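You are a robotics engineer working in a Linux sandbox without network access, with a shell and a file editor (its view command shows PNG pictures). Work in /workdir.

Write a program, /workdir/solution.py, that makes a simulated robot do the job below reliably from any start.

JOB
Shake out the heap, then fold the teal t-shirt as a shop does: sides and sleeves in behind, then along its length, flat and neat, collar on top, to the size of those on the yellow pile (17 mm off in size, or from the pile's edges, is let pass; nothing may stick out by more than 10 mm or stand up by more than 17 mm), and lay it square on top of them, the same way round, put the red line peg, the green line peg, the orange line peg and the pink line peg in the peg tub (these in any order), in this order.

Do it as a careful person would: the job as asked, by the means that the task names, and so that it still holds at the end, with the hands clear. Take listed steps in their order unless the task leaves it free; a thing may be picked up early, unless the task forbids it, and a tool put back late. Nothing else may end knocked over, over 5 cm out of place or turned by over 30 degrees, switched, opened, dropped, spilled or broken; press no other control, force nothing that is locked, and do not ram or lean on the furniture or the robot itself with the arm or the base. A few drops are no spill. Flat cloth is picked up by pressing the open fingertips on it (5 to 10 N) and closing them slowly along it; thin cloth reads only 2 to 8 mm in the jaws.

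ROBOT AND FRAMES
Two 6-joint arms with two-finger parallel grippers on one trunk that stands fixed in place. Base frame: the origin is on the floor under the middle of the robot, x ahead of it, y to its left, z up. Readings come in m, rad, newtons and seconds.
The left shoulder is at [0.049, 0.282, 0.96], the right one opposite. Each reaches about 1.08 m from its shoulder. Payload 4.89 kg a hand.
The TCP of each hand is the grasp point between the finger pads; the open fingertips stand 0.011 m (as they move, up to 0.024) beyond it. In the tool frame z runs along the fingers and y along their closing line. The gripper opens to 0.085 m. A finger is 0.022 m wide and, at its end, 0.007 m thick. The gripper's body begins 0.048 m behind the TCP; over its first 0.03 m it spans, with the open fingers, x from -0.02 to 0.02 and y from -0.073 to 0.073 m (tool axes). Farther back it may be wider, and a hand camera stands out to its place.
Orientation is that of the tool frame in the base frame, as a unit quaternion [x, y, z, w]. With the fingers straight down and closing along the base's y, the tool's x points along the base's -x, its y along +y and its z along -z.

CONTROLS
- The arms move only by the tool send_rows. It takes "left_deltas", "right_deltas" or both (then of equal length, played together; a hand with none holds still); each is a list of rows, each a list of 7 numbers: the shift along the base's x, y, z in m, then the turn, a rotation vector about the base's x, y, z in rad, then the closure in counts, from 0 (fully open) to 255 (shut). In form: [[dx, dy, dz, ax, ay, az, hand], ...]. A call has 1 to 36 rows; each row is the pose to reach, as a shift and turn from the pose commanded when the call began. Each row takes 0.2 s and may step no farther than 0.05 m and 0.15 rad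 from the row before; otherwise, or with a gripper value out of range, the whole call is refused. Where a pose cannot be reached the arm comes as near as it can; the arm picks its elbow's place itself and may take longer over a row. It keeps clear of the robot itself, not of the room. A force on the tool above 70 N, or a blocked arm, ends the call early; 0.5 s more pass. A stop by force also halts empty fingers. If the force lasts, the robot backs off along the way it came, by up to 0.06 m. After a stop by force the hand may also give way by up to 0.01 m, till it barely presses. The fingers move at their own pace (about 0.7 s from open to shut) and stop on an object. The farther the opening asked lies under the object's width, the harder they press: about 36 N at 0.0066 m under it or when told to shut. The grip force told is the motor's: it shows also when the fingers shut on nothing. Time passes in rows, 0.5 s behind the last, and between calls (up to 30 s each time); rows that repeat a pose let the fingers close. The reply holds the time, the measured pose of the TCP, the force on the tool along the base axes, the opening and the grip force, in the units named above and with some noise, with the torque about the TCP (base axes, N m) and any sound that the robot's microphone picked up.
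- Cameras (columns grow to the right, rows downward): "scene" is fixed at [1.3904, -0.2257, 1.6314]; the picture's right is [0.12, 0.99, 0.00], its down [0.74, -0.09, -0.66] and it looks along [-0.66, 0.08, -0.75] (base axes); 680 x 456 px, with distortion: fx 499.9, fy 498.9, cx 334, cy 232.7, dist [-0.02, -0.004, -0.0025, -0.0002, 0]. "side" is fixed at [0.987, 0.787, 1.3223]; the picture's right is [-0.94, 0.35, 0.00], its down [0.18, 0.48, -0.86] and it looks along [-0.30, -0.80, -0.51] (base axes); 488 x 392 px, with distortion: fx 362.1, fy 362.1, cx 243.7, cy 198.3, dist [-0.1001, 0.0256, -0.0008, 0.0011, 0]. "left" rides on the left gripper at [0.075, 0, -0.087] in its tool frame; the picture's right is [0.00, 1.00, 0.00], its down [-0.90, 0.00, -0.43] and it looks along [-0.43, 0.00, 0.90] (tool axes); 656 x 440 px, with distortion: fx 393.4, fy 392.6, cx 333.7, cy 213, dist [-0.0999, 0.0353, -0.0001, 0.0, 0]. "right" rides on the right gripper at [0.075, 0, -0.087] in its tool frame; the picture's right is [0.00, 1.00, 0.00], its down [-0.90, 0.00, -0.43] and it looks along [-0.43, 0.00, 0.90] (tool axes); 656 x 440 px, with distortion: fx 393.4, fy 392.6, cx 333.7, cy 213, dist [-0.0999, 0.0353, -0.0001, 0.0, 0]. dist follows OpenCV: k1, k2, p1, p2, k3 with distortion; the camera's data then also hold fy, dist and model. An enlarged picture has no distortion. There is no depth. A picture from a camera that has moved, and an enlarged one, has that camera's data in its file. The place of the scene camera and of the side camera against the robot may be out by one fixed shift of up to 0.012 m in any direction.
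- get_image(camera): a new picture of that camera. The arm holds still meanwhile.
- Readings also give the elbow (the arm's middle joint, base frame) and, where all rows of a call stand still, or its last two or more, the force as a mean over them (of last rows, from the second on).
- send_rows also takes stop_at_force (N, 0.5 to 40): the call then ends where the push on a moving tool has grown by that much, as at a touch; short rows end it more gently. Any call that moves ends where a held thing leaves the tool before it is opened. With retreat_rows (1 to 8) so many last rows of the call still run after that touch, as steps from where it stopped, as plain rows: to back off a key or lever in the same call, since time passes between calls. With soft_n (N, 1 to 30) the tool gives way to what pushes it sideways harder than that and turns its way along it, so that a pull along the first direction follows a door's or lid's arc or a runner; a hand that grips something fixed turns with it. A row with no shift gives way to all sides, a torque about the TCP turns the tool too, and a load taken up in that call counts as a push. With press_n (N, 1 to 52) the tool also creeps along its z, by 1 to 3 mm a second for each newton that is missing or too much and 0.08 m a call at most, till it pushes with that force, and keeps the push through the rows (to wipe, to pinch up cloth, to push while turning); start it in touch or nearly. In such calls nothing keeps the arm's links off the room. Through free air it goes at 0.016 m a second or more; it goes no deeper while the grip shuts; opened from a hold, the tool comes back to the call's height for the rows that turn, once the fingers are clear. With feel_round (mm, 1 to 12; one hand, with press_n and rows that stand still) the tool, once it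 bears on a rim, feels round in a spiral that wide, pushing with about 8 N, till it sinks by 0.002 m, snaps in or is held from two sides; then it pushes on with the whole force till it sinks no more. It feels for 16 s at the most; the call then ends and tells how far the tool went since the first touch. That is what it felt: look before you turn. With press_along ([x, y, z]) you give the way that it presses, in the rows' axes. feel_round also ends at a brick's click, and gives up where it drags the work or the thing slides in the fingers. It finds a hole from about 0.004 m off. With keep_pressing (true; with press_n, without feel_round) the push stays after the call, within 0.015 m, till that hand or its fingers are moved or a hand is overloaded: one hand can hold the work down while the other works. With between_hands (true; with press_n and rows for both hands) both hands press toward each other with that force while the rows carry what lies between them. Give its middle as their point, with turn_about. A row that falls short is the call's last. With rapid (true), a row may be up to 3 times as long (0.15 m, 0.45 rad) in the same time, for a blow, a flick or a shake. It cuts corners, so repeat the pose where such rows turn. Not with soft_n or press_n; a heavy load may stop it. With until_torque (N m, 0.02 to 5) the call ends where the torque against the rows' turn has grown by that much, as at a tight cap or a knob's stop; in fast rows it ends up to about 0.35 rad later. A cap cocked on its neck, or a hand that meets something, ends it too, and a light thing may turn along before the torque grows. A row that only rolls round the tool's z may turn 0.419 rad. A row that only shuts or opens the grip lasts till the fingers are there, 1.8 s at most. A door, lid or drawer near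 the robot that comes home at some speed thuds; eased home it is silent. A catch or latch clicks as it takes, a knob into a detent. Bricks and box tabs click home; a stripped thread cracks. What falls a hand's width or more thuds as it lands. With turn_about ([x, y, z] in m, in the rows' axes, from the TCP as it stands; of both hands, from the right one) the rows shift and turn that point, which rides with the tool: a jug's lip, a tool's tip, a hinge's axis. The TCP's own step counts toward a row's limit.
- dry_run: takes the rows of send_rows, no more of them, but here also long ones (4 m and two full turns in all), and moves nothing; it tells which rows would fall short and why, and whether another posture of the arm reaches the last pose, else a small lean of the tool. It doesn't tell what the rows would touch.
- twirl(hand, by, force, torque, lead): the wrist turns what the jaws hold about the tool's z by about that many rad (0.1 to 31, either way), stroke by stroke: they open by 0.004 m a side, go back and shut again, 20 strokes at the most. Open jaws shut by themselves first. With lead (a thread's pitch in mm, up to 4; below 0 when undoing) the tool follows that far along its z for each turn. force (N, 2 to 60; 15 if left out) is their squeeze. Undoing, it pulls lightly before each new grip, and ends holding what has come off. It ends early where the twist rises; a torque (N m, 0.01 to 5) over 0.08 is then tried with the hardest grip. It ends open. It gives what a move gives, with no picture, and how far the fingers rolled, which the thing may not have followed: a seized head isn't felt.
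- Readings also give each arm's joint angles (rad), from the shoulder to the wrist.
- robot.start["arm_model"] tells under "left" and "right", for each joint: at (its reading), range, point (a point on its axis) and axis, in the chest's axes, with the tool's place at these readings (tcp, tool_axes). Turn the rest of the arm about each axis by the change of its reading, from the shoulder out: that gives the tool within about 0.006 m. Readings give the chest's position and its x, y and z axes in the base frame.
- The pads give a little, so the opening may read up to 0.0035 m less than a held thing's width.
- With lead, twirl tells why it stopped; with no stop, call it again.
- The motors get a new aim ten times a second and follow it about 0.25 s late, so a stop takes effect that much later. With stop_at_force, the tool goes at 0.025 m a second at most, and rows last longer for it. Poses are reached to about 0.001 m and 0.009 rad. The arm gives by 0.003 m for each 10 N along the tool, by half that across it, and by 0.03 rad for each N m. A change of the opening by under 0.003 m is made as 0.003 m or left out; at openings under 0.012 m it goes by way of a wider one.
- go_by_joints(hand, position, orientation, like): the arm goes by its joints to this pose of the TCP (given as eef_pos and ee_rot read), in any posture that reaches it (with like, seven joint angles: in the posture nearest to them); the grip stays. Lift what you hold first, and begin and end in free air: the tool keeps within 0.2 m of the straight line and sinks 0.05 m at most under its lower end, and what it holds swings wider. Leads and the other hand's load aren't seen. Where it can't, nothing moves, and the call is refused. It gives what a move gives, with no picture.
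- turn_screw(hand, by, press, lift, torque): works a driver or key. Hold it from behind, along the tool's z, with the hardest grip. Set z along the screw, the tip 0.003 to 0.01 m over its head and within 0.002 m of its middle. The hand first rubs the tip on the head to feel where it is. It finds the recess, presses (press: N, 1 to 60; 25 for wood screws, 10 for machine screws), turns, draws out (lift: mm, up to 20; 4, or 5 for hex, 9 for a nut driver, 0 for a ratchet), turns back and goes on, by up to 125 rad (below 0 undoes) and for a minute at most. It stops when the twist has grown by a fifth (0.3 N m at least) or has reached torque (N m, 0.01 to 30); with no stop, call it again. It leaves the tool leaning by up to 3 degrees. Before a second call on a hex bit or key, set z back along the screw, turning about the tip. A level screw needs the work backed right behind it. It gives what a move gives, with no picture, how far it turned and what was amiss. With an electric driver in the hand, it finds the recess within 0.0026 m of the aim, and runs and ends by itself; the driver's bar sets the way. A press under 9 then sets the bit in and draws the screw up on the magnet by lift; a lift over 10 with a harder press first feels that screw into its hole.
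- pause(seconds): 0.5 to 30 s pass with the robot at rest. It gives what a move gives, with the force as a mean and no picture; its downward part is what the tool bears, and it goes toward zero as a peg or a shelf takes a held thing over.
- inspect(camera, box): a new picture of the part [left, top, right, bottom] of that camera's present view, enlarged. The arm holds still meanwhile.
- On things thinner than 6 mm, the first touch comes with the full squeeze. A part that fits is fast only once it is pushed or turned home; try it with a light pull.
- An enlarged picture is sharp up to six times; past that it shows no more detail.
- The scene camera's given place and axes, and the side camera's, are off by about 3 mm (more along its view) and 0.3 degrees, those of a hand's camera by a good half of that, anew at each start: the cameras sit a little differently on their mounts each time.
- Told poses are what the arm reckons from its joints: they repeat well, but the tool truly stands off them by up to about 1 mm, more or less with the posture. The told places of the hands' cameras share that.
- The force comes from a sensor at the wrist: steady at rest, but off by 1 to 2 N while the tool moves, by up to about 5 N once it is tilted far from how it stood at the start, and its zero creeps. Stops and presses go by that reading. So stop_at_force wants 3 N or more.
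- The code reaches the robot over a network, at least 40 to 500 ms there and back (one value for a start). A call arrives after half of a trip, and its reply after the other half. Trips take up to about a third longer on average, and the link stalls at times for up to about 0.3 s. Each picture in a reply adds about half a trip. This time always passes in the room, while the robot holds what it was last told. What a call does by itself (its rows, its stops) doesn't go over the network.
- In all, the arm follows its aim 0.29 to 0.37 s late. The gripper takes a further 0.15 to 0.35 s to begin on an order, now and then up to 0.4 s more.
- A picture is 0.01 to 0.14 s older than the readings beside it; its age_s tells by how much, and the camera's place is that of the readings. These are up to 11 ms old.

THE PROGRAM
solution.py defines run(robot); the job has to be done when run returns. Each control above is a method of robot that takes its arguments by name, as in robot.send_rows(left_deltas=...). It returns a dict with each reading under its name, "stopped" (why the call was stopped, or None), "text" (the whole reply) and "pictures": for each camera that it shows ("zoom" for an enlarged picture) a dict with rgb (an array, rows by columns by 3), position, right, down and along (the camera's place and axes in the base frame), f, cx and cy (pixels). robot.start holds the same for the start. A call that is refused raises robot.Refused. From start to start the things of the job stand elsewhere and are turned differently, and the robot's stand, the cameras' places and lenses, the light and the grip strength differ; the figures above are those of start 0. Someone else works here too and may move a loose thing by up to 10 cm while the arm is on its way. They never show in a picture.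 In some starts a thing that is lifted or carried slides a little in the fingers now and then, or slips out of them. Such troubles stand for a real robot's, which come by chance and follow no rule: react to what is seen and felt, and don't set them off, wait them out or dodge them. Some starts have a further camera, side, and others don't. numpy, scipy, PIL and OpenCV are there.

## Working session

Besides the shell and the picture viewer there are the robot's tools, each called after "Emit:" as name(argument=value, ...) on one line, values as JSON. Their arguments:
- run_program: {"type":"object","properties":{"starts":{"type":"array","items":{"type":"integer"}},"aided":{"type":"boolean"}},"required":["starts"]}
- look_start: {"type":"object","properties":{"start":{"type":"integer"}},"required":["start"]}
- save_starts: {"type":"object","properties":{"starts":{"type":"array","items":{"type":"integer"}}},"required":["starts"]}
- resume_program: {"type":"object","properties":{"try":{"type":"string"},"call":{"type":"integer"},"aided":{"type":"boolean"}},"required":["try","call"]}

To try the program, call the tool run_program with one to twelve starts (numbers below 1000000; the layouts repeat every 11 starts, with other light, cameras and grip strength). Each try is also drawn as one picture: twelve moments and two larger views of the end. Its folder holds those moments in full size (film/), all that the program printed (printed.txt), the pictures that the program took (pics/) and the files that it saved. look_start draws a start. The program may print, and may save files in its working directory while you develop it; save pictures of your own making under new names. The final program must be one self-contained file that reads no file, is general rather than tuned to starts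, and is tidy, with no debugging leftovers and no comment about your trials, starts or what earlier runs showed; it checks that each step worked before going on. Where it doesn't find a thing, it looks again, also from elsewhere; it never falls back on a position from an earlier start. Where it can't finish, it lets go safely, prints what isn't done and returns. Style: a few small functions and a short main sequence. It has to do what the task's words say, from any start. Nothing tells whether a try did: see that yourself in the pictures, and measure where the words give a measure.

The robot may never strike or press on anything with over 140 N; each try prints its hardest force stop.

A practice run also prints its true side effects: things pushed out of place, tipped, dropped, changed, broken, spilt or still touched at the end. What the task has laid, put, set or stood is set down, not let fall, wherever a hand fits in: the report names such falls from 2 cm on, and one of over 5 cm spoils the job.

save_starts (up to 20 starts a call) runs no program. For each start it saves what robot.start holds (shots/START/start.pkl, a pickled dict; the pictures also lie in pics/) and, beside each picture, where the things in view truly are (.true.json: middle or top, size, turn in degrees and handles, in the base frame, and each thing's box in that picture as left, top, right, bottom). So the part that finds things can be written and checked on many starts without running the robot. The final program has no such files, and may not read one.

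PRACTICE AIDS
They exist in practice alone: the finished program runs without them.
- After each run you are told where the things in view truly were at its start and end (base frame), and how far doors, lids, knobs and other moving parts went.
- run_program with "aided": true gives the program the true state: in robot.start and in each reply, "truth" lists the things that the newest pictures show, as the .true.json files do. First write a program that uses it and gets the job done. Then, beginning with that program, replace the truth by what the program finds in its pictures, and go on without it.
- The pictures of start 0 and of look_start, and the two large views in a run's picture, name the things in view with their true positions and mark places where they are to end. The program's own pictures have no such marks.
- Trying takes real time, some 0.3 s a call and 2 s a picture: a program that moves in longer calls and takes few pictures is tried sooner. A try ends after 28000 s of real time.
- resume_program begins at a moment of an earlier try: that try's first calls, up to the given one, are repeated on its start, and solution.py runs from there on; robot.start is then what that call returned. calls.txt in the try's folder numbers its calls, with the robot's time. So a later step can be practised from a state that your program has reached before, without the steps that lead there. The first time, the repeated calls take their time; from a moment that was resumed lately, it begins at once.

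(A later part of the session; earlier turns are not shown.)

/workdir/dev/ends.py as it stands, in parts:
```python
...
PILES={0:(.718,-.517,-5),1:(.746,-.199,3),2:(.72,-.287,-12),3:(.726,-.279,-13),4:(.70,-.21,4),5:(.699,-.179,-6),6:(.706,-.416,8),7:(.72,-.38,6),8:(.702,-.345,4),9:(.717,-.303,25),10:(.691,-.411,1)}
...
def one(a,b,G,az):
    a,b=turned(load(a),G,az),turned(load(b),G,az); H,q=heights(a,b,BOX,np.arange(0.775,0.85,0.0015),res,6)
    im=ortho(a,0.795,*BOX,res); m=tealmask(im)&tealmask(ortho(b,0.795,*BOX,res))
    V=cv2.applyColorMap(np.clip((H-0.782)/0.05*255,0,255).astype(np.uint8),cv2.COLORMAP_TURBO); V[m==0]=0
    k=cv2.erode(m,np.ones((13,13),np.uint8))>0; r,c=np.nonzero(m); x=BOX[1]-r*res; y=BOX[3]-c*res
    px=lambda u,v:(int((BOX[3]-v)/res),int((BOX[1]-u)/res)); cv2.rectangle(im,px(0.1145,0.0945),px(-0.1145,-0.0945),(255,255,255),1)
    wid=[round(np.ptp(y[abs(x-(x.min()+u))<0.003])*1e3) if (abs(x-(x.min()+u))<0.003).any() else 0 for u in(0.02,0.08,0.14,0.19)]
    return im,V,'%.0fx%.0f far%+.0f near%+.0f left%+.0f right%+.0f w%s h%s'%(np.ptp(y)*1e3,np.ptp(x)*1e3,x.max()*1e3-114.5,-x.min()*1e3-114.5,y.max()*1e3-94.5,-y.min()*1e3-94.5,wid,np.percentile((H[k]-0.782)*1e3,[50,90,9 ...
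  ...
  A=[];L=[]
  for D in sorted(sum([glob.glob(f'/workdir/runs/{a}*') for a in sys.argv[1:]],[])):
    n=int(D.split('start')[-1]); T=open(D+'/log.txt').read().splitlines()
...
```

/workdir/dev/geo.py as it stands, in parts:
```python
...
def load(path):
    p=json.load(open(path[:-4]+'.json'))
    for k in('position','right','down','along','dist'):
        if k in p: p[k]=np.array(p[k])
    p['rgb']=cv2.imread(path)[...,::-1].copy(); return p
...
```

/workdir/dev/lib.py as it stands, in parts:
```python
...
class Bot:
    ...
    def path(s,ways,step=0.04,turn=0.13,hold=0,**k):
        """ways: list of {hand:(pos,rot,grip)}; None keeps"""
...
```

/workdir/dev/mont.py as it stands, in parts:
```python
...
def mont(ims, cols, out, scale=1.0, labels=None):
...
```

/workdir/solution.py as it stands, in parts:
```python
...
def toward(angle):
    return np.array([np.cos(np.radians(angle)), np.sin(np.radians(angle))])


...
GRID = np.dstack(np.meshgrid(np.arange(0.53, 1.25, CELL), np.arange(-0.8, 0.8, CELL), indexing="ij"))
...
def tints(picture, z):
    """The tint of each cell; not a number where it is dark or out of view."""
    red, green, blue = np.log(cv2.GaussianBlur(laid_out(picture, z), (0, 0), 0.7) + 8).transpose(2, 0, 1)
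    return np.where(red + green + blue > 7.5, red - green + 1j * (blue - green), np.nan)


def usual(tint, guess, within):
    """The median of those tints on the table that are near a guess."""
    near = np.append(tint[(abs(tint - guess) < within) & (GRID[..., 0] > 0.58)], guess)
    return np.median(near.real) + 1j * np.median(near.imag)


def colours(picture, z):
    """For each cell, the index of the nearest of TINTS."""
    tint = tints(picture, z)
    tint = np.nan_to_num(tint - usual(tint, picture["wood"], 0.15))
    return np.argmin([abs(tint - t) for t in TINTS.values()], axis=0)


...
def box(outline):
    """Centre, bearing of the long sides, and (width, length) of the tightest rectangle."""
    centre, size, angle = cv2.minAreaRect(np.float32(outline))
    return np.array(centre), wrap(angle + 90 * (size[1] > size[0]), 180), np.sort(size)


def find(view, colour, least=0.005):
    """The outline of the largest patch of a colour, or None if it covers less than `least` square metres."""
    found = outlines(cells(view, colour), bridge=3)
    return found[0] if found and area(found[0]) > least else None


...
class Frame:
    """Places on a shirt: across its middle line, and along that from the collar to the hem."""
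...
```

Emit:
run_program(starts=[900,901,902,903,904,905,906,907,908,909,910])

```text
start 900: the program ran to its end; ended at 348 s after 201 calls; force stops 0; side effects: none; picture: runs/028_start900/film.png
truly, at the start (base frame, m): teal t-shirt middle [0.951, -0.343, 0.772], its own corners (two of the hem, then the upper outer ends) [[0.97, -0.42, 0.741], [0.949, -0.35, 0.741], [1.04, -0.277, 0.741], [0.885, -0.41, 0.741]], the middle of its top edge [0.959, -0.256, 0.745], 21% lying open; red line peg middle [0.829, 0.361, 0.756], turned 171.0 degrees; tub top [0.93, 0.37, 0.752], turned -85.0 degrees; green line peg middle [0.773, 0.189, 0.748], turned -137.0 degrees; orange line peg middle [0.794, 0.439, 0.756], turned 175.0 degrees; pink line peg middle [0.717, 0.322, 0.756], turned -51.0 degrees; folded yellow t-shirt middle [0.717, -0.303, 0.771], turned -65.0 degrees; folded yellow t-shirt middle [0.725, -0.306, 0.75], turned -68.0 degrees; cream laundry board middle [0.855, 0.363, 0.744], turned -85.0 degrees; peg tub middle [0.93, 0.37, 0.77], turned -85.0 degrees
truly, at the end (base frame, m): teal t-shirt middle [0.704, -0.304, 0.794], its own corners (two of the hem, then the upper outer ends) [[0.761, -0.263, 0.783], [0.816, -0.3, 0.786], [0.716, -0.296, 0.791], [0.771, -0.331, 0.797]], the middle of its top edge [0.809, -0.266, 0.783], 27% lying open; red line peg middle [0.949, 0.376, 0.776], turned 1.0 degrees; tub top [0.93, 0.37, 0.752], turned -85.0 degrees; green line peg middle [0.933, 0.392, 0.76], turned -88.0 degrees; orange line peg middle [0.915, 0.37, 0.776], turned 4.0 degrees; pink line peg middle [0.934, 0.348, 0.76], turned -88.0 degrees
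Done.

start 901: the program ran to its end; ended at 374 s after 203 calls; force stops 0; side effects: none; picture: runs/028_start901/film.png
truly, at the start (base frame, m): teal t-shirt middle [0.968, -0.463, 0.772], its own corners (two of the hem, then the upper outer ends) [[0.984, -0.541, 0.741], [0.966, -0.471, 0.741], [1.059, -0.4, 0.741], [0.9, -0.529, 0.741]], the middle of its top edge [0.979, -0.377, 0.745], 21% lying open; red line peg middle [0.79, 0.29, 0.756], turned -10.0 degrees; tub top [0.905, 0.25, 0.752], turned -90.0 degrees; green line peg middle [0.804, 0.104, 0.748], turned 61.0 degrees; orange line peg middle [0.705, 0.343, 0.753], turned 54.0 degrees; pink line peg middle [0.687, 0.195, 0.756], turned -58.0 degrees; folded yellow t-shirt middle [0.691, -0.411, 0.771], turned -89.0 degrees; folded yellow t-shirt middle [0.697, -0.417, 0.75], turned -91.0 degrees; cream laundry board middle [0.83, 0.25, 0.744], turned -90.0 degrees; peg tub middle [0.905, 0.25, 0.77], turned -90.0 degrees
truly, at the end (base frame, m): teal t-shirt middle [0.687, -0.412, 0.794], its own corners (two of the hem, then the upper outer ends) [[0.776, -0.392, 0.788], [0.783, -0.454, 0.795], [0.726, -0.382, 0.791], [0.745, -0.427, 0.8]], the middle of its top edge [0.792, -0.421, 0.783], 29% lying open; red line peg middle [0.925, 0.247, 0.776], turned 176.0 degrees; tub top [0.905, 0.25, 0.752], turned -90.0 degrees; green line peg middle [0.907, 0.27, 0.76], turned 92.0 degrees; orange line peg middle [0.888, 0.249, 0.776], turned 4.0 degrees; pink line peg middle [0.909, 0.225, 0.76], turned -92.0 degrees
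Done.

start 902: the program ran to its end; ended at 459 s after 260 calls; force stops 0; side effects: none; picture: runs/028_start902/film.png
truly, at the start (base frame, m): teal t-shirt middle [0.958, -0.439, 0.772], its own corners (two of the hem, then the upper outer ends) [[0.941, -0.516, 0.741], [0.953, -0.444, 0.741], [1.066, -0.417, 0.741], [0.87, -0.471, 0.741]], the middle of its top edge [1.002, -0.364, 0.745], 21% lying open; red line peg middle [0.74, 0.374, 0.748], turned 36.0 degrees; tub top [0.905, 0.25, 0.752], turned -90.0 degrees; green line peg middle [0.788, 0.231, 0.756], turned -141.0 degrees; orange line peg middle [0.669, 0.309, 0.753], turned 90.0 degrees; pink line peg middle [0.728, 0.21, 0.756], turned -15.0 degrees; cream laundry board middle [0.83, 0.25, 0.744], turned -90.0 degrees; peg tub middle [0.905, 0.25, 0.77], turned -90.0 degrees; folded yellow t-shirt middle [0.718, -0.517, 0.771], turned -95.0 degrees; folded yellow t-shirt middle [0.724, -0.523, 0.75], turned -97.0 degrees
truly, at the end (base frame, m): teal t-shirt middle [0.686, -0.511, 0.795], its own corners (two of the hem, then the upper outer ends) [[0.759, -0.491, 0.8], [0.759, -0.564, 0.786], [0.733, -0.486, 0.801], [0.743, -0.521, 0.797]], the middle of its top edge [0.802, -0.505, 0.783], 28% lying open; red line peg middle [0.887, 0.252, 0.776], turned -1.0 degrees; tub top [0.905, 0.25, 0.752], turned -90.0 degrees; green line peg middle [0.926, 0.251, 0.776], turned 175.0 degrees; orange line peg middle [0.909, 0.274, 0.76], turned 88.0 degrees; pink line peg middle [0.907, 0.231, 0.76], turned -93.0 degrees
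Done.

start 903: the program ran to its end; ended at 355 s after 189 calls; force stops 0; side effects: none; picture: runs/028_start903/film.png
truly, at the start (base frame, m): teal t-shirt middle [1.018, -0.317, 0.772], its own corners (two of the hem, then the upper outer ends) [[1.038, -0.394, 0.741], [1.016, -0.324, 0.741], [1.105, -0.249, 0.741], [0.954, -0.386, 0.741]], the middle of its top edge [1.024, -0.23, 0.745], 20% lying open; red line peg middle [0.79, 0.49, 0.756], turned -10.0 degrees; tub top [0.905, 0.45, 0.752], turned -90.0 degrees; green line peg middle [0.744, 0.275, 0.748], turned 145.0 degrees; orange line peg middle [0.727, 0.538, 0.754], turned 42.0 degrees; pink line peg middle [0.728, 0.41, 0.756], turned -15.0 degrees; folded yellow t-shirt middle [0.746, -0.199, 0.771], turned -87.0 degrees; folded yellow t-shirt middle [0.752, -0.204, 0.75], turned -89.0 degrees; cream laundry board middle [0.83, 0.45, 0.744], turned -90.0 degrees
truly, at the end (base frame, m): teal t-shirt middle [0.734, -0.199, 0.794], its own corners (two of the hem, then the upper outer ends) [[0.822, -0.17, 0.785], [0.836, -0.241, 0.788], [0.756, -0.191, 0.793], [0.771, -0.25, 0.797]], the middle of its top edge [0.839, -0.186, 0.785], 27% lying open; red line peg middle [0.924, 0.452, 0.776], turned 3.0 degrees; tub top [0.905, 0.45, 0.752], turned -90.0 degrees; green line peg middle [0.908, 0.473, 0.76], turned 90.0 degrees; orange line peg middle [0.905, 0.426, 0.76], turned 89.0 degrees; pink line peg middle [0.887, 0.452, 0.776], turned 7.0 degrees
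Done.

start 904: the program ran to its end; ended at 564 s after 278 calls; force stops 0; side effects: none; picture: runs/028_start904/film.png
truly, at the start (base frame, m): teal t-shirt middle [1.022, -0.39, 0.772], its own corners (two of the hem, then the upper outer ends) [[1.033, -0.468, 0.741], [1.019, -0.397, 0.741], [1.117, -0.333, 0.741], [0.95, -0.45, 0.741]], the middle of its top edge [1.039, -0.304, 0.745], 20% lying open; red line peg middle [0.822, 0.401, 0.756], turned 86.0 degrees; tub top [0.937, 0.379, 0.752], turned -92.0 degrees; green line peg middle [0.758, 0.207, 0.748], turned 7.0 degrees; orange line peg middle [0.647, 0.364, 0.748], turned 156.0 degrees; pink line peg middle [0.759, 0.345, 0.756], turned -17.0 degrees; folded yellow t-shirt middle [0.72, -0.287, 0.771], turned -102.0 degrees; cream laundry board middle [0.862, 0.381, 0.744], turned -92.0 degrees; folded yellow t-shirt middle [0.724, -0.293, 0.75], turned -105.0 degrees; peg tub middle [0.937, 0.379, 0.77], turned -92.0 degrees
truly, at the end (base frame, m): teal t-shirt middle [0.704, -0.282, 0.796], its own corners (two of the hem, then the upper outer ends) [[0.777, -0.275, 0.785], [0.773, -0.32, 0.786], [0.74, -0.238, 0.792], [0.764, -0.326, 0.8]], the middle of its top edge [0.824, -0.326, 0.783], 27% lying open; red line peg middle [0.957, 0.378, 0.776], turned 174.0 degrees; tub top [0.937, 0.379, 0.752], turned -92.0 degrees; green line peg middle [0.942, 0.403, 0.76], turned 90.0 degrees; orange line peg middle [0.941, 0.358, 0.76], turned 91.0 degrees; pink line peg middle [0.92, 0.379, 0.776], turned 5.0 degrees
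Done.

start 905: the program ran to its end; ended at 588 s after 274 calls; force stops 0; side effects: none; picture: runs/028_start905/film.png
truly, at the start (base frame, m): teal t-shirt middle [0.959, -0.361, 0.772], its own corners (two of the hem, then the upper outer ends) [[0.984, -0.437, 0.741], [0.957, -0.369, 0.741], [1.042, -0.289, 0.741], [0.899, -0.434, 0.741]], the middle of its top edge [0.96, -0.275, 0.745], 20% lying open; red line peg middle [0.793, 0.418, 0.756], turned -10.0 degrees; tub top [0.908, 0.378, 0.752], turned -90.0 degrees; green line peg middle [0.798, 0.191, 0.748], turned 156.0 degrees; orange line peg middle [0.734, 0.474, 0.753], turned 23.0 degrees; pink line peg middle [0.722, 0.289, 0.754], turned -2.0 degrees; folded yellow t-shirt middle [0.726, -0.279, 0.771], turned -103.0 degrees; folded yellow t-shirt middle [0.731, -0.286, 0.75], turned -106.0 degrees; cream laundry board middle [0.833, 0.378, 0.744], turned -90.0 degrees; peg tub middle [0.908, 0.378, 0.77], turned -90.0 degrees
truly, at the end (base frame, m): teal t-shirt middle [0.719, -0.274, 0.794], its own corners (two of the hem, then the upper outer ends) [[0.804, -0.277, 0.788], [0.792, -0.327, 0.783], [0.742, -0.271, 0.79], [0.736, -0.318, 0.805]], the middle of its top edge [0.823, -0.303, 0.788], 27% lying open; red line peg middle [0.933, 0.379, 0.776], turned 5.0 degrees; tub top [0.911, 0.378, 0.752], turned -89.0 degrees; green line peg middle [0.914, 0.357, 0.76], turned 95.0 degrees; orange line peg middle [0.896, 0.377, 0.776], turned 177.0 degrees; pink line peg middle [0.914, 0.401, 0.76], turned 87.0 degrees
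Done.

start 906: the program ran to its end; ended at 459 s after 227 calls; force stops 0; side effects: none; picture: runs/028_start906/film.png
truly, at the start (base frame, m): teal t-shirt middle [0.982, -0.281, 0.772], its own corners (two of the hem, then the upper outer ends) [[1.006, -0.357, 0.741], [0.98, -0.289, 0.741], [1.065, -0.209, 0.741], [0.921, -0.354, 0.741]], the middle of its top edge [0.983, -0.195, 0.745], 20% lying open; red line peg middle [0.779, 0.445, 0.756], turned -127.0 degrees; tub top [0.853, 0.556, 0.75], turned 173.0 degrees; green line peg middle [0.795, 0.302, 0.748], turned 169.0 degrees; orange line peg middle [0.676, 0.499, 0.753], turned 161.0 degrees; pink line peg middle [0.698, 0.407, 0.756], turned 13.0 degrees; folded yellow t-shirt middle [0.7, -0.21, 0.771], turned -86.0 degrees; folded yellow t-shirt middle [0.707, -0.215, 0.75], turned -89.0 degrees
truly, at the end (base frame, m): teal t-shirt middle [0.686, -0.209, 0.795], its own corners (two of the hem, then the upper outer ends) [[0.745, -0.191, 0.784], [0.775, -0.257, 0.796], [0.725, -0.183, 0.798], [0.741, -0.245, 0.801]], the middle of its top edge [0.795, -0.203, 0.783], 28% lying open; red line peg middle [0.86, 0.574, 0.772], turned -100.0 degrees; tub top [0.853, 0.556, 0.75], turned 173.0 degrees; green line peg middle [0.835, 0.558, 0.758], turned 177.0 degrees; orange line peg middle [0.878, 0.549, 0.758], turned 171.0 degrees; pink line peg middle [0.85, 0.538, 0.775], turned 88.0 degrees
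Done.

start 907: the program ran to its end; ended at 940 s after 456 calls; force stops 0; side effects: none; picture: runs/028_start907/film.png
truly, at the start (base frame, m): teal t-shirt middle [0.988, -0.285, 0.772], its own corners (two of the hem, then the upper outer ends) [[0.991, -0.364, 0.741], [0.984, -0.292, 0.741], [1.087, -0.237, 0.741], [0.91, -0.339, 0.741]], the middle of its top edge [1.011, -0.201, 0.745], 21% lying open; red line peg middle [0.743, 0.583, 0.748], turned 4.0 degrees; tub top [0.862, 0.557, 0.75], turned -92.0 degrees; green line peg middle [0.79, 0.41, 0.756], turned 10.0 degrees; orange line peg middle [0.693, 0.575, 0.748], turned -176.0 degrees; pink line peg middle [0.707, 0.431, 0.756], turned -145.0 degrees; folded yellow t-shirt middle [0.699, -0.179, 0.771], turned -96.0 degrees; folded yellow t-shirt middle [0.704, -0.186, 0.75], turned -99.0 degrees
truly, at the end (base frame, m): teal t-shirt middle [0.689, -0.176, 0.794], its own corners (two of the hem, then the upper outer ends) [[0.761, -0.152, 0.783], [0.759, -0.227, 0.79], [0.731, -0.155, 0.787], [0.732, -0.225, 0.801]], the middle of its top edge [0.81, -0.178, 0.797], 28% lying open; red line peg middle [0.89, 0.563, 0.773], turned 3.0 degrees; tub top [0.871, 0.555, 0.749], turned -89.0 degrees; green line peg middle [0.876, 0.581, 0.755], turned 88.0 degrees; orange line peg middle [0.853, 0.556, 0.773], turned -178.0 degrees; pink line peg middle [0.879, 0.537, 0.759], turned -86.0 degrees
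Done.

start 908: the program ran to its end; ended at 353 s after 199 calls; force stops 0; side effects: none; picture: runs/028_start908/film.png
truly, at the start (base frame, m): teal t-shirt middle [0.965, -0.367, 0.772], its own corners (two of the hem, then the upper outer ends) [[0.995, -0.441, 0.741], [0.964, -0.375, 0.741], [1.043, -0.289, 0.741], [0.91, -0.444, 0.741]], the middle of its top edge [0.96, -0.281, 0.745], 20% lying open; red line peg middle [0.857, 0.489, 0.748], turned 74.0 degrees; tub top [0.905, 0.35, 0.752], turned -90.0 degrees; green line peg middle [0.807, 0.325, 0.756], turned 175.0 degrees; orange line peg middle [0.743, 0.479, 0.748], turned 9.0 degrees; pink line peg middle [0.707, 0.3, 0.756], turned 1.0 degrees; folded yellow t-shirt middle [0.706, -0.416, 0.771], turned -82.0 degrees; folded yellow t-shirt middle [0.713, -0.421, 0.75], turned -85.0 degrees; cream laundry board middle [0.83, 0.35, 0.744], turned -90.0 degrees; peg tub middle [0.905, 0.35, 0.77], turned -90.0 degrees
truly, at the end (base frame, m): teal t-shirt middle [0.702, -0.418, 0.795], its own corners (two of the hem, then the upper outer ends) [[0.79, -0.391, 0.785], [0.779, -0.435, 0.789], [0.758, -0.403, 0.793], [0.773, -0.443, 0.803]], the middle of its top edge [0.809, -0.4, 0.783], 28% lying open; red line peg middle [0.925, 0.351, 0.776], turned 177.0 degrees; tub top [0.905, 0.35, 0.752], turned -90.0 degrees; green line peg middle [0.889, 0.347, 0.776], turned 176.0 degrees; orange line peg middle [0.91, 0.328, 0.76], turned -92.0 degrees; pink line peg middle [0.904, 0.374, 0.76], turned 92.0 degrees
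Done.

start 909: the program ran to its end; ended at 434 s after 246 calls; force stops 0; side effects: none; picture: runs/028_start909/film.png
truly, at the start (base frame, m): teal t-shirt middle [1.012, -0.407, 0.772], its own corners (two of the hem, then the upper outer ends) [[1.028, -0.485, 0.741], [1.01, -0.415, 0.741], [1.103, -0.344, 0.741], [0.944, -0.473, 0.741]], the middle of its top edge [1.023, -0.321, 0.745], 21% lying open; red line peg middle [0.814, 0.381, 0.756], turned -156.0 degrees; tub top [0.93, 0.379, 0.752], turned -91.0 degrees; green line peg middle [0.763, 0.222, 0.748], turned -127.0 degrees; orange line peg middle [0.643, 0.384, 0.748], turned -91.0 degrees; pink line peg middle [0.753, 0.342, 0.756], turned -16.0 degrees; folded yellow t-shirt middle [0.72, -0.38, 0.771], turned -84.0 degrees; folded yellow t-shirt middle [0.726, -0.384, 0.75], turned -86.0 degrees; cream laundry board middle [0.855, 0.38, 0.744], turned -91.0 degrees; peg tub middle [0.93, 0.379, 0.77], turned -91.0 degrees
truly, at the end (base frame, m): teal t-shirt middle [0.716, -0.378, 0.794], its own corners (two of the hem, then the upper outer ends) [[0.796, -0.338, 0.786], [0.81, -0.379, 0.79], [0.75, -0.387, 0.792], [0.79, -0.393, 0.798]], the middle of its top edge [0.831, -0.391, 0.79], 29% lying open; red line peg middle [0.951, 0.382, 0.776], turned 0.0 degrees; tub top [0.93, 0.379, 0.752], turned -91.0 degrees; green line peg middle [0.932, 0.358, 0.76], turned -91.0 degrees; orange line peg middle [0.936, 0.402, 0.76], turned -91.0 degrees; pink line peg middle [0.914, 0.38, 0.776], turned 1.0 degrees
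Done.

start 910: the program ran to its end; ended at 401 s after 198 calls; force stops 0; side effects: none; picture: runs/028_start910/film.png
truly, at the start (base frame, m): teal t-shirt middle [0.993, -0.476, 0.772], its own corners (two of the hem, then the upper outer ends) [[0.992, -0.556, 0.741], [0.989, -0.483, 0.741], [1.095, -0.434, 0.741], [0.912, -0.526, 0.741]], the middle of its top edge [1.021, -0.394, 0.745], 20% lying open; red line peg middle [0.746, 0.395, 0.753], turned 61.0 degrees; tub top [0.905, 0.3, 0.752], turned -90.0 degrees; green line peg middle [0.765, 0.127, 0.748], turned -71.0 degrees; orange line peg middle [0.652, 0.326, 0.748], turned -8.0 degrees; pink line peg middle [0.717, 0.278, 0.756], turned -116.0 degrees; cream laundry board middle [0.83, 0.3, 0.744], turned -90.0 degrees; peg tub middle [0.905, 0.3, 0.77], turned -90.0 degrees; folded yellow t-shirt middle [0.702, -0.345, 0.771], turned -86.0 degrees; folded yellow t-shirt middle [0.709, -0.35, 0.75], turned -88.0 degrees
truly, at the end (base frame, m): teal t-shirt middle [0.693, -0.345, 0.794], its own corners (two of the hem, then the upper outer ends) [[0.763, -0.308, 0.787], [0.782, -0.356, 0.794], [0.738, -0.318, 0.801], [0.723, -0.366, 0.801]], the middle of its top edge [0.803, -0.334, 0.786], 28% lying open; red line peg middle [0.925, 0.296, 0.776], turned -176.0 degrees; tub top [0.905, 0.3, 0.752], turned -90.0 degrees; green line peg middle [0.91, 0.323, 0.76], turned -88.0 degrees; orange line peg middle [0.91, 0.278, 0.76], turned -92.0 degrees; pink line peg middle [0.892, 0.301, 0.776], turned -180.0 degrees
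Done.
```

```bash
cd /workdir && ls runs/028_start900 runs/028_start900/film; ls runs/028_start900/pics | tail -60 | tr '\n' ' '; tail -5 runs/028_start900/calls.txt; cat runs/028_start900/printed.txt; cat dev/geo.py | head -60; cat dev/stereo.py
```

```text
runs/028_start900:
calls.txt
film
film.png
pics
printed.txt
solution.py

runs/028_start900/film:
00_0s.png
01_20s.png
02_44s.png
03_67s.png
04_85s.png
05_111s.png
06_134s.png
07_169s.png
08_200s.png
09_235s.png
10_296s.png
11_348s.png
100_left.json 100_left.png 101_right.json 101_right.png 103_right.json 103_right.png 104_right.json 104_right.png 107_left.json 107_left.png 108_right.json 108_right.png 120_right.json 120_right.png 123_right.json 123_right.png 146_right.json 146_right.png 149_right.json 149_right.png 162_right.json 162_right.png 164_right.json 164_right.png 167_left.json 167_left.png 168_right.json 168_right.png 170_left.json 170_left.png 177_left.json 177_left.png 184_left.json 184_left.png 185_right.json 185_right.png 187_left.json 187_left.png 195_left.json 195_left.png 202_left.json 202_left.png 203_right.json 203_right.png 205_left.json 205_left.png 212_left.json 212_left.png 219_left.json 219_left.png 220_right.json 220_right.png 222_left.json 222_left.png 230_left.json 230_left.png 236_left.json 236_left.png 237_right.json 237_right.png 197 342.6 s send_rows
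198 343.7 s send_rows
199 347.7 s send_rows
200 347.7 s get_image
201 347.9 s get_image
Done.
import numpy as np, cv2
def project(p,P):
    P=np.asarray(P,float); d=P-p['position']
    z=d@p['along']; x=d@p['right']/z; y=d@p['down']/z
    k=p.get('dist'); 
    if k is not None:
        r2=x*x+y*y; s=1+k[0]*r2+k[1]*r2*r2+k[4]*r2**3
        x,y=x*s+2*k[2]*x*y+k[3]*(r2+2*x*x), y*s+k[2]*(r2+2*y*y)+2*k[3]*x*y
    return np.stack([x*p['f']+p['cx'],y*p.get('fy',p['f'])+p['cy']],-1)
def ortho(p,z=0.74,x0=0.4,x1=1.5,y0=-0.8,y1=0.9,res=0.002):
    xs=np.arange(x1,x0,-res); ys=np.arange(y1,y0,-res)
    X,Y=np.meshgrid(xs,ys,indexing='ij')
    uv=project(p,np.stack([X,Y,np.full_like(X,z)],-1)).astype(np.float32)
    return cv2.remap(p['rgb'][...,::-1].copy(),uv[...,0],uv[...,1],cv2.INTER_CUBIC)
def grid(im,x0=0.4,x1=1.5,y0=-0.8,y1=0.9,res=0.002,step=0.1):
    for x in np.arange(np.ceil(x0/step)*step,x1,step):
        r=int((x1-x)/res); cv2.line(im,(0,r),(im.shape[1],r),(255,255,255),1); cv2.putText(im,f'{x:.2f}',(2,r-2),0,0.4,(0,0,255),1)
    for y in np.arange(np.ceil(y0/step)*step,y1,step):
        c=int((y1-y)/res); cv2.line(im,(c,0),(c,im.shape[0]),(255,255,255),1); cv2.putText(im,f'{y:.2f}',(c+2,12),0,0.4,(0,0,255),1)
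    return im
import json
def load(path):
    p=json.load(open(path[:-4]+'.json'))
    for k in('position','right','down','along','dist'):
        if k in p: p[k]=np.array(p[k])
    p['rgb']=cv2.imread(path)[...,::-1].copy(); return p
def top(path,z=0.745,box=(0.5,1.1,-0.3,0.4),res=0.001,g=True,step=0.05):
    p=load(path) if isinstance(path,str) else path
    im=ortho(p,z,*box,res)
    if g:
        im=cv2.addWeighted(im,0.75,grid(im.copy(),*box,res,step),0.25,0)
        x0,x1,y0,y1=box
        for x in np.arange(np.ceil(x0/step)*step,x1,step): cv2.putText(im,f'{x:.2f}',(2,int((x1-x)/res)-2),0,0.4,(0,0,255),1)
        for y in np.arange(np.ceil(y0/step)*step,y1,step): cv2.putText(im,f'{y:.2f}',(int((y1-y)/res)+2,12),0,0.4,(0,0,255),1)
    return im
import sys,glob; sys.path.insert(0,'/workdir/dev')
from geo import *; from mont import *
import see
from scipy.ndimage import median_filter
def heights(a,b,box,zs,res=0.0015,s=5):
    G=lambda im,s:cv2.GaussianBlur(im,(0,0),s); S=[]
    for z in zs:
        u,v=[np.log(ortho(p,z,*box,res).astype(np.float32).sum(2)+20) for p in(a,b)]
        u,v=[G(w,0.8)-G(w,3) for w in(u,v)]; u,v=[w/np.sqrt(G(w*w,3)+1e-5) for w in(u,v)]
        S.append(G(u*v,s))
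    S=np.array(S); return median_filter(zs[S.argmax(0)],5),S.max(0)
def show(a,b,box,z0,top=0.05,res=0.0015):
    H,q=heights(a,b,box,np.arange(z0,z0+top+0.012,0.0015),res); im=ortho(a,z0+0.015,*box,res)
    m=see.teal(im[...,::-1]).astype(np.uint8); c=max(cv2.findContours(m,0,1)[0],key=cv2.contourArea); m=cv2.drawContours(m*0,[c],0,1,-1)
    V=cv2.applyColorMap(np.clip((H-z0)/top*255,0,255).astype(np.uint8),cv2.COLORMAP_TURBO); V[m==0]=0
    k=cv2.erode(m,np.ones((11,11),np.uint8))>0
    return im,V,np.percentile((H[k]-z0)*1e3,[10,50,90,98]).round(),q[k].mean().round(2)
if __name__=='__main__':
    A=[];L=[]
    for d in sys.argv[2:]:
        i=int(sys.argv[1]); l=sorted(glob.glob(f'/workdir/runs/{d}/pics/*left.png'))[i]; r=sorted(glob.glob(f'/workdir/runs/{d}/pics/*right.png'))[i]
        im,V,p,q=show(load(l),load(r),(0.58,0.9,-0.27,0.27),0.74,0.04); print(d,p,q); A.append(np.vstack([im,V])); L.append(d[-3:])
    mont(A,4,'/workdir/v/a.png',1,L)
```

View /workdir/runs/028_start900/film.png

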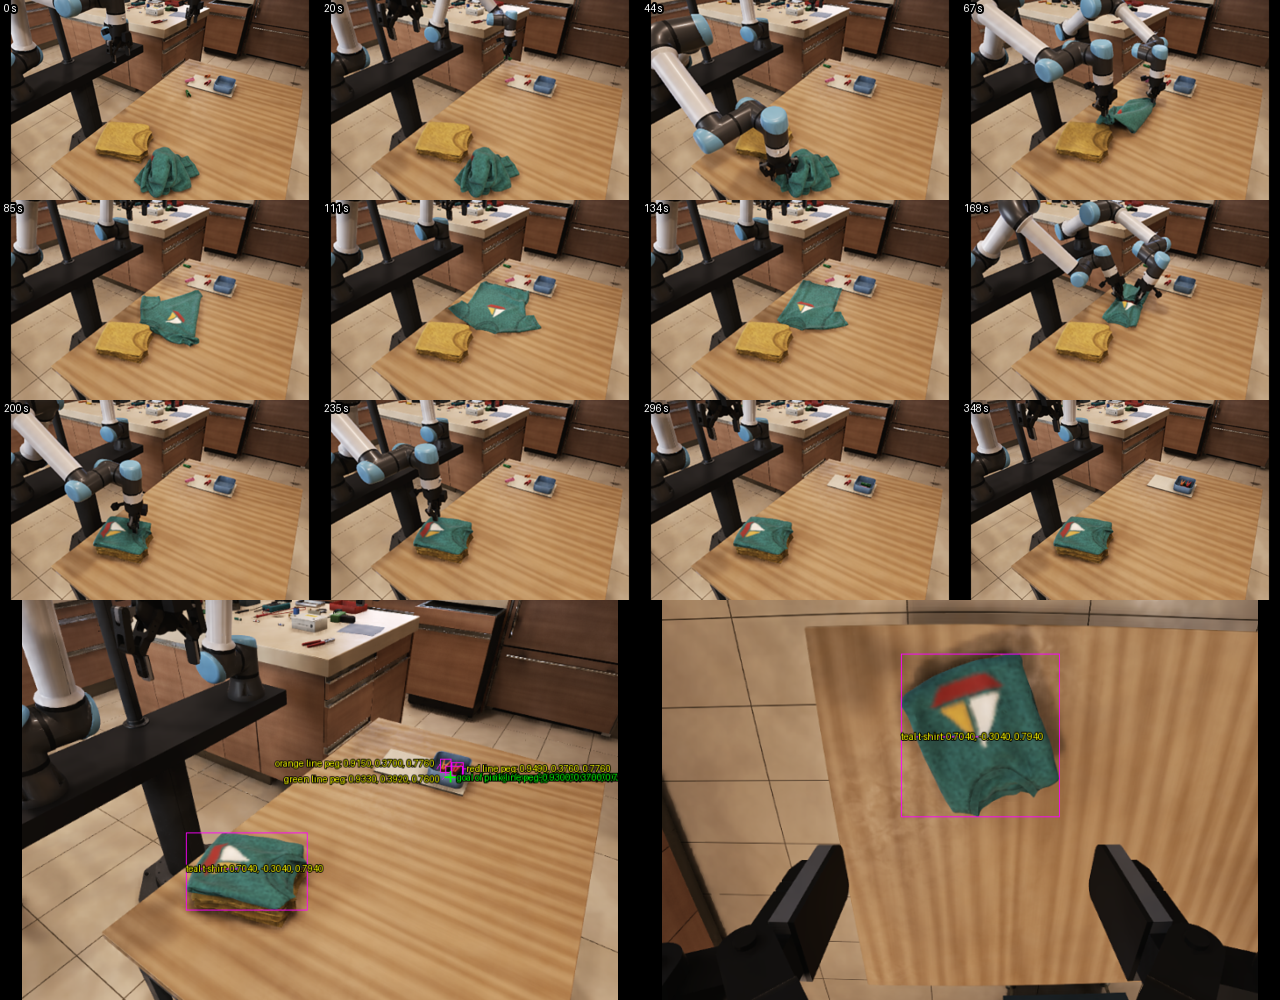

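```bash
cd /workdir && cat > dev/fin.py <<'EOF'
"""end state of unaided runs from their pictures: python3 fin.py 028"""
import sys,glob,json,re,os; sys.path.insert(0,'/workdir/dev'); sys.path.insert(0,'/workdir')
from ends import *
import solution as S
def num(f): return int(os.path.basename(f).split('_')[0])
A=[];L=[]
for D in sorted(sum([glob.glob(f'/workdir/runs/{a}*') for a in sys.argv[1:]],[])):
    n=int(D.split('start')[-1]); fs=sorted(glob.glob(D+'/pics/*right.png'),key=num); fs=[f for f in fs if num(f)>0]
    J=[json.load(open(f[:-4]+'.json')) for f in fs]; pos=np.array([j['position'] for j in J])
    wood=S.usual(S.tints(load(fs[0]),S.TABLE),S.WOOD,0.7); ld=lambda f:{**load(f),'wood':wood}
    low=pos[:,2]<1.25
    pairs=[i for i in range(len(fs)-1) if low[i] and low[i+1] and 0.09<pos[i,1]-pos[i+1,1]<0.15 and abs(pos[i,0]-pos[i+1,0])<0.06 and pos[i,1]<0]
    looks=[i for i in range(len(fs)-1) if low[i] and np.linalg.norm(pos[i]-pos[i+1])<0.002]
    if not pairs: print(n,'no packet'); continue
    k=pairs[-1]; lk=[i for i in looks if i<k][-1]
    o=S.find(S.colours(ld(fs[lk]),S.PILE_TOP-0.006),'yellow'); c,az,size=S.box(o)
    pics=[ld(fs[k]),ld(fs[k+1])]
    view=np.where(S.GRID[...,1]>c[1],*[S.colours(p,S.PILE_TOP+0.012) for p in pics]); t=S.find(view,'teal')
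    fr=S.Frame(t,c,S.toward(az)); out=np.array([fr.points.max(0),-fr.points.min(0)])-S.FOLDED/2
    *G,a0=PILES[n%11] if n%11 else (*c,az)
    im,V,txt=one(fs[k],fs[k+1],np.array(G),a0)
    print(n,'own R/far/L/near',np.round(out.ravel()*1e3).astype(int),'size',np.round(out.sum(0)*1e3).astype(int),'pile seen-true',np.round((c-G)*1e3).astype(int),round(az-a0),'|',txt.replace(',','').replace('.',''),'rounds',len([p for p in pairs if p>lk]),'folds',len(looks)-1-2*(n%11==0)+(n%11==0))
    A.append(np.vstack([im,V[20:-20:2,:]])); L.append(str(n))
mont(A,6,'/workdir/v/a.png',1,L)
EOF
python3 dev/fin.py 028
```

```text
900 own R/far/L/near [-3 -3 -3  1] size [-6 -2] pile seen-true [-2  2] -2 | 186x227 far-4 near+2 left+2 right-5 w[176 179 180 176] h[21 27 30] rounds 3 folds 1
901 own R/far/L/near [ 5 -1  2 -2] size [ 7 -3] pile seen-true [2 0] -1 | 194x227 far+2 near-4 left+1 right+4 w[181 185 193 194] h[21 24 27] rounds 3 folds 1
902 own R/far/L/near [ 3 -3 -4  2] size [-1  0] pile seen-true [0 0] 0 | 184x229 far-2 near+2 left-6 right+1 w[166 180 174 174] h[23 30 32] rounds 7 folds 1
903 own R/far/L/near [-1 -2 -3 -3] size [-4 -4] pile seen-true [-2  0] -1 | 184x223 far-5 near-1 left-3 right-3 w[180 180 184 176] h[23 27 33] rounds 2 folds 1
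904 own R/far/L/near [-7 -1  0  3] size [-7  2] pile seen-true [-2  1] -2 | 181x229 far-4 near+4 left-1 right-6 w[152 173 179 181] h[27 33 36] rounds 8 folds 1
905 own R/far/L/near [-8 -1 -2 -5] size [-9 -6] pile seen-true [-1  2] -1 | 181x224 far-1 near-4 left+2 right-10 w[175 176 178 169] h[24 30 35] rounds 7 folds 1
906 own R/far/L/near [ 0 -8  0  3] size [ 0 -5] pile seen-true [-2  0] -2 | 191x224 far-10 near+5 left-0 right+2 w[181 184 188 181] h[21 26 29] rounds 2 folds 1
907 own R/far/L/near [-9  2  8  1] size [-1  4] pile seen-true [-4  2] -1 | 188x235 far+1 near+5 left+8 right-9 w[168 180 186 187] h[27 33 38] rounds 8 folds 1
908 own R/far/L/near [ 5  1  6 -3] size [11 -2] pile seen-true [-2  1] -1 | 197x229 far+1 near-1 left+3 right+4 w[162 178 187 197] h[21 27 30] rounds 4 folds 1
909 own R/far/L/near [ 7  3  2 -7] size [ 8 -4] pile seen-true [1 3] -1 | 196x224 far+4 near-9 left+2 right+4 w[173 187 192 193] h[23 29 33] rounds 6 folds 1
910 own R/far/L/near [ 5 -1  2 -1] size [ 7 -2] pile seen-true [-1  3] 0 | 194x224 far-3 near-2 left+6 right-0 w[175 185 191 191] h[23 27 29] rounds 3 folds 1
```

View /workdir/v/a.png

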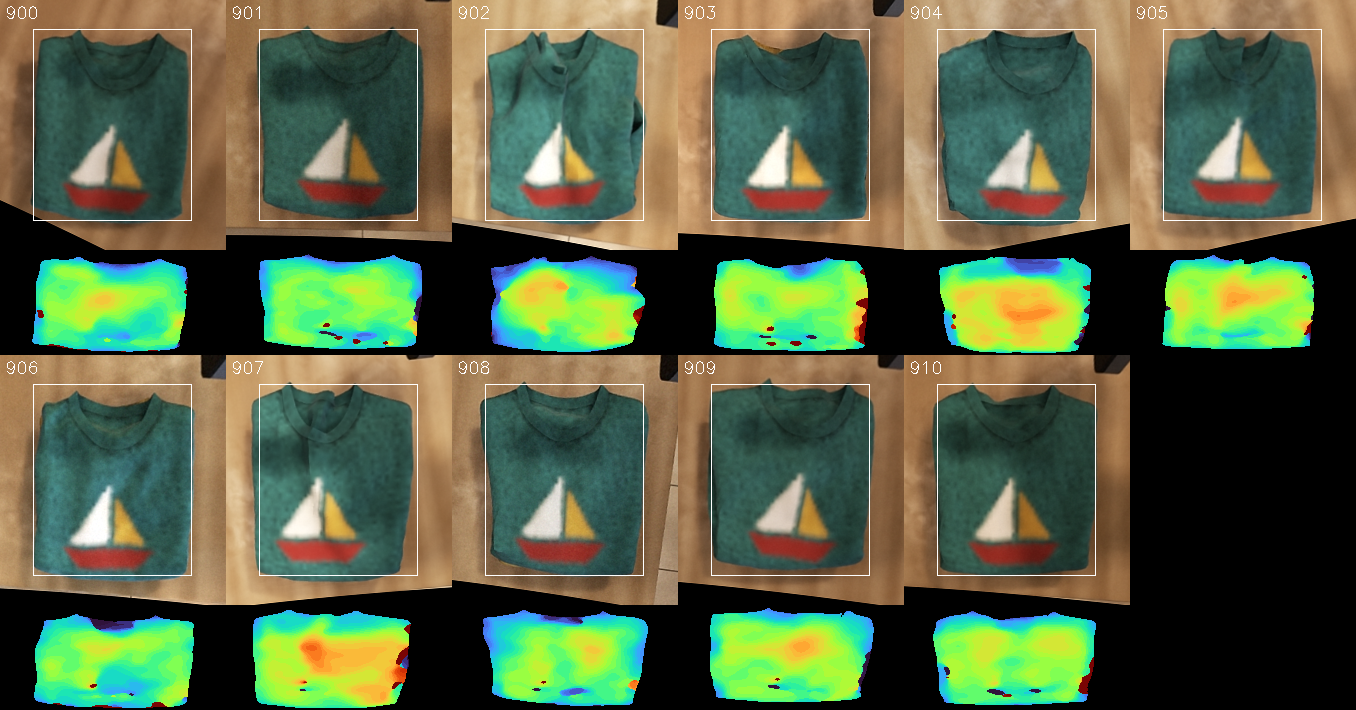

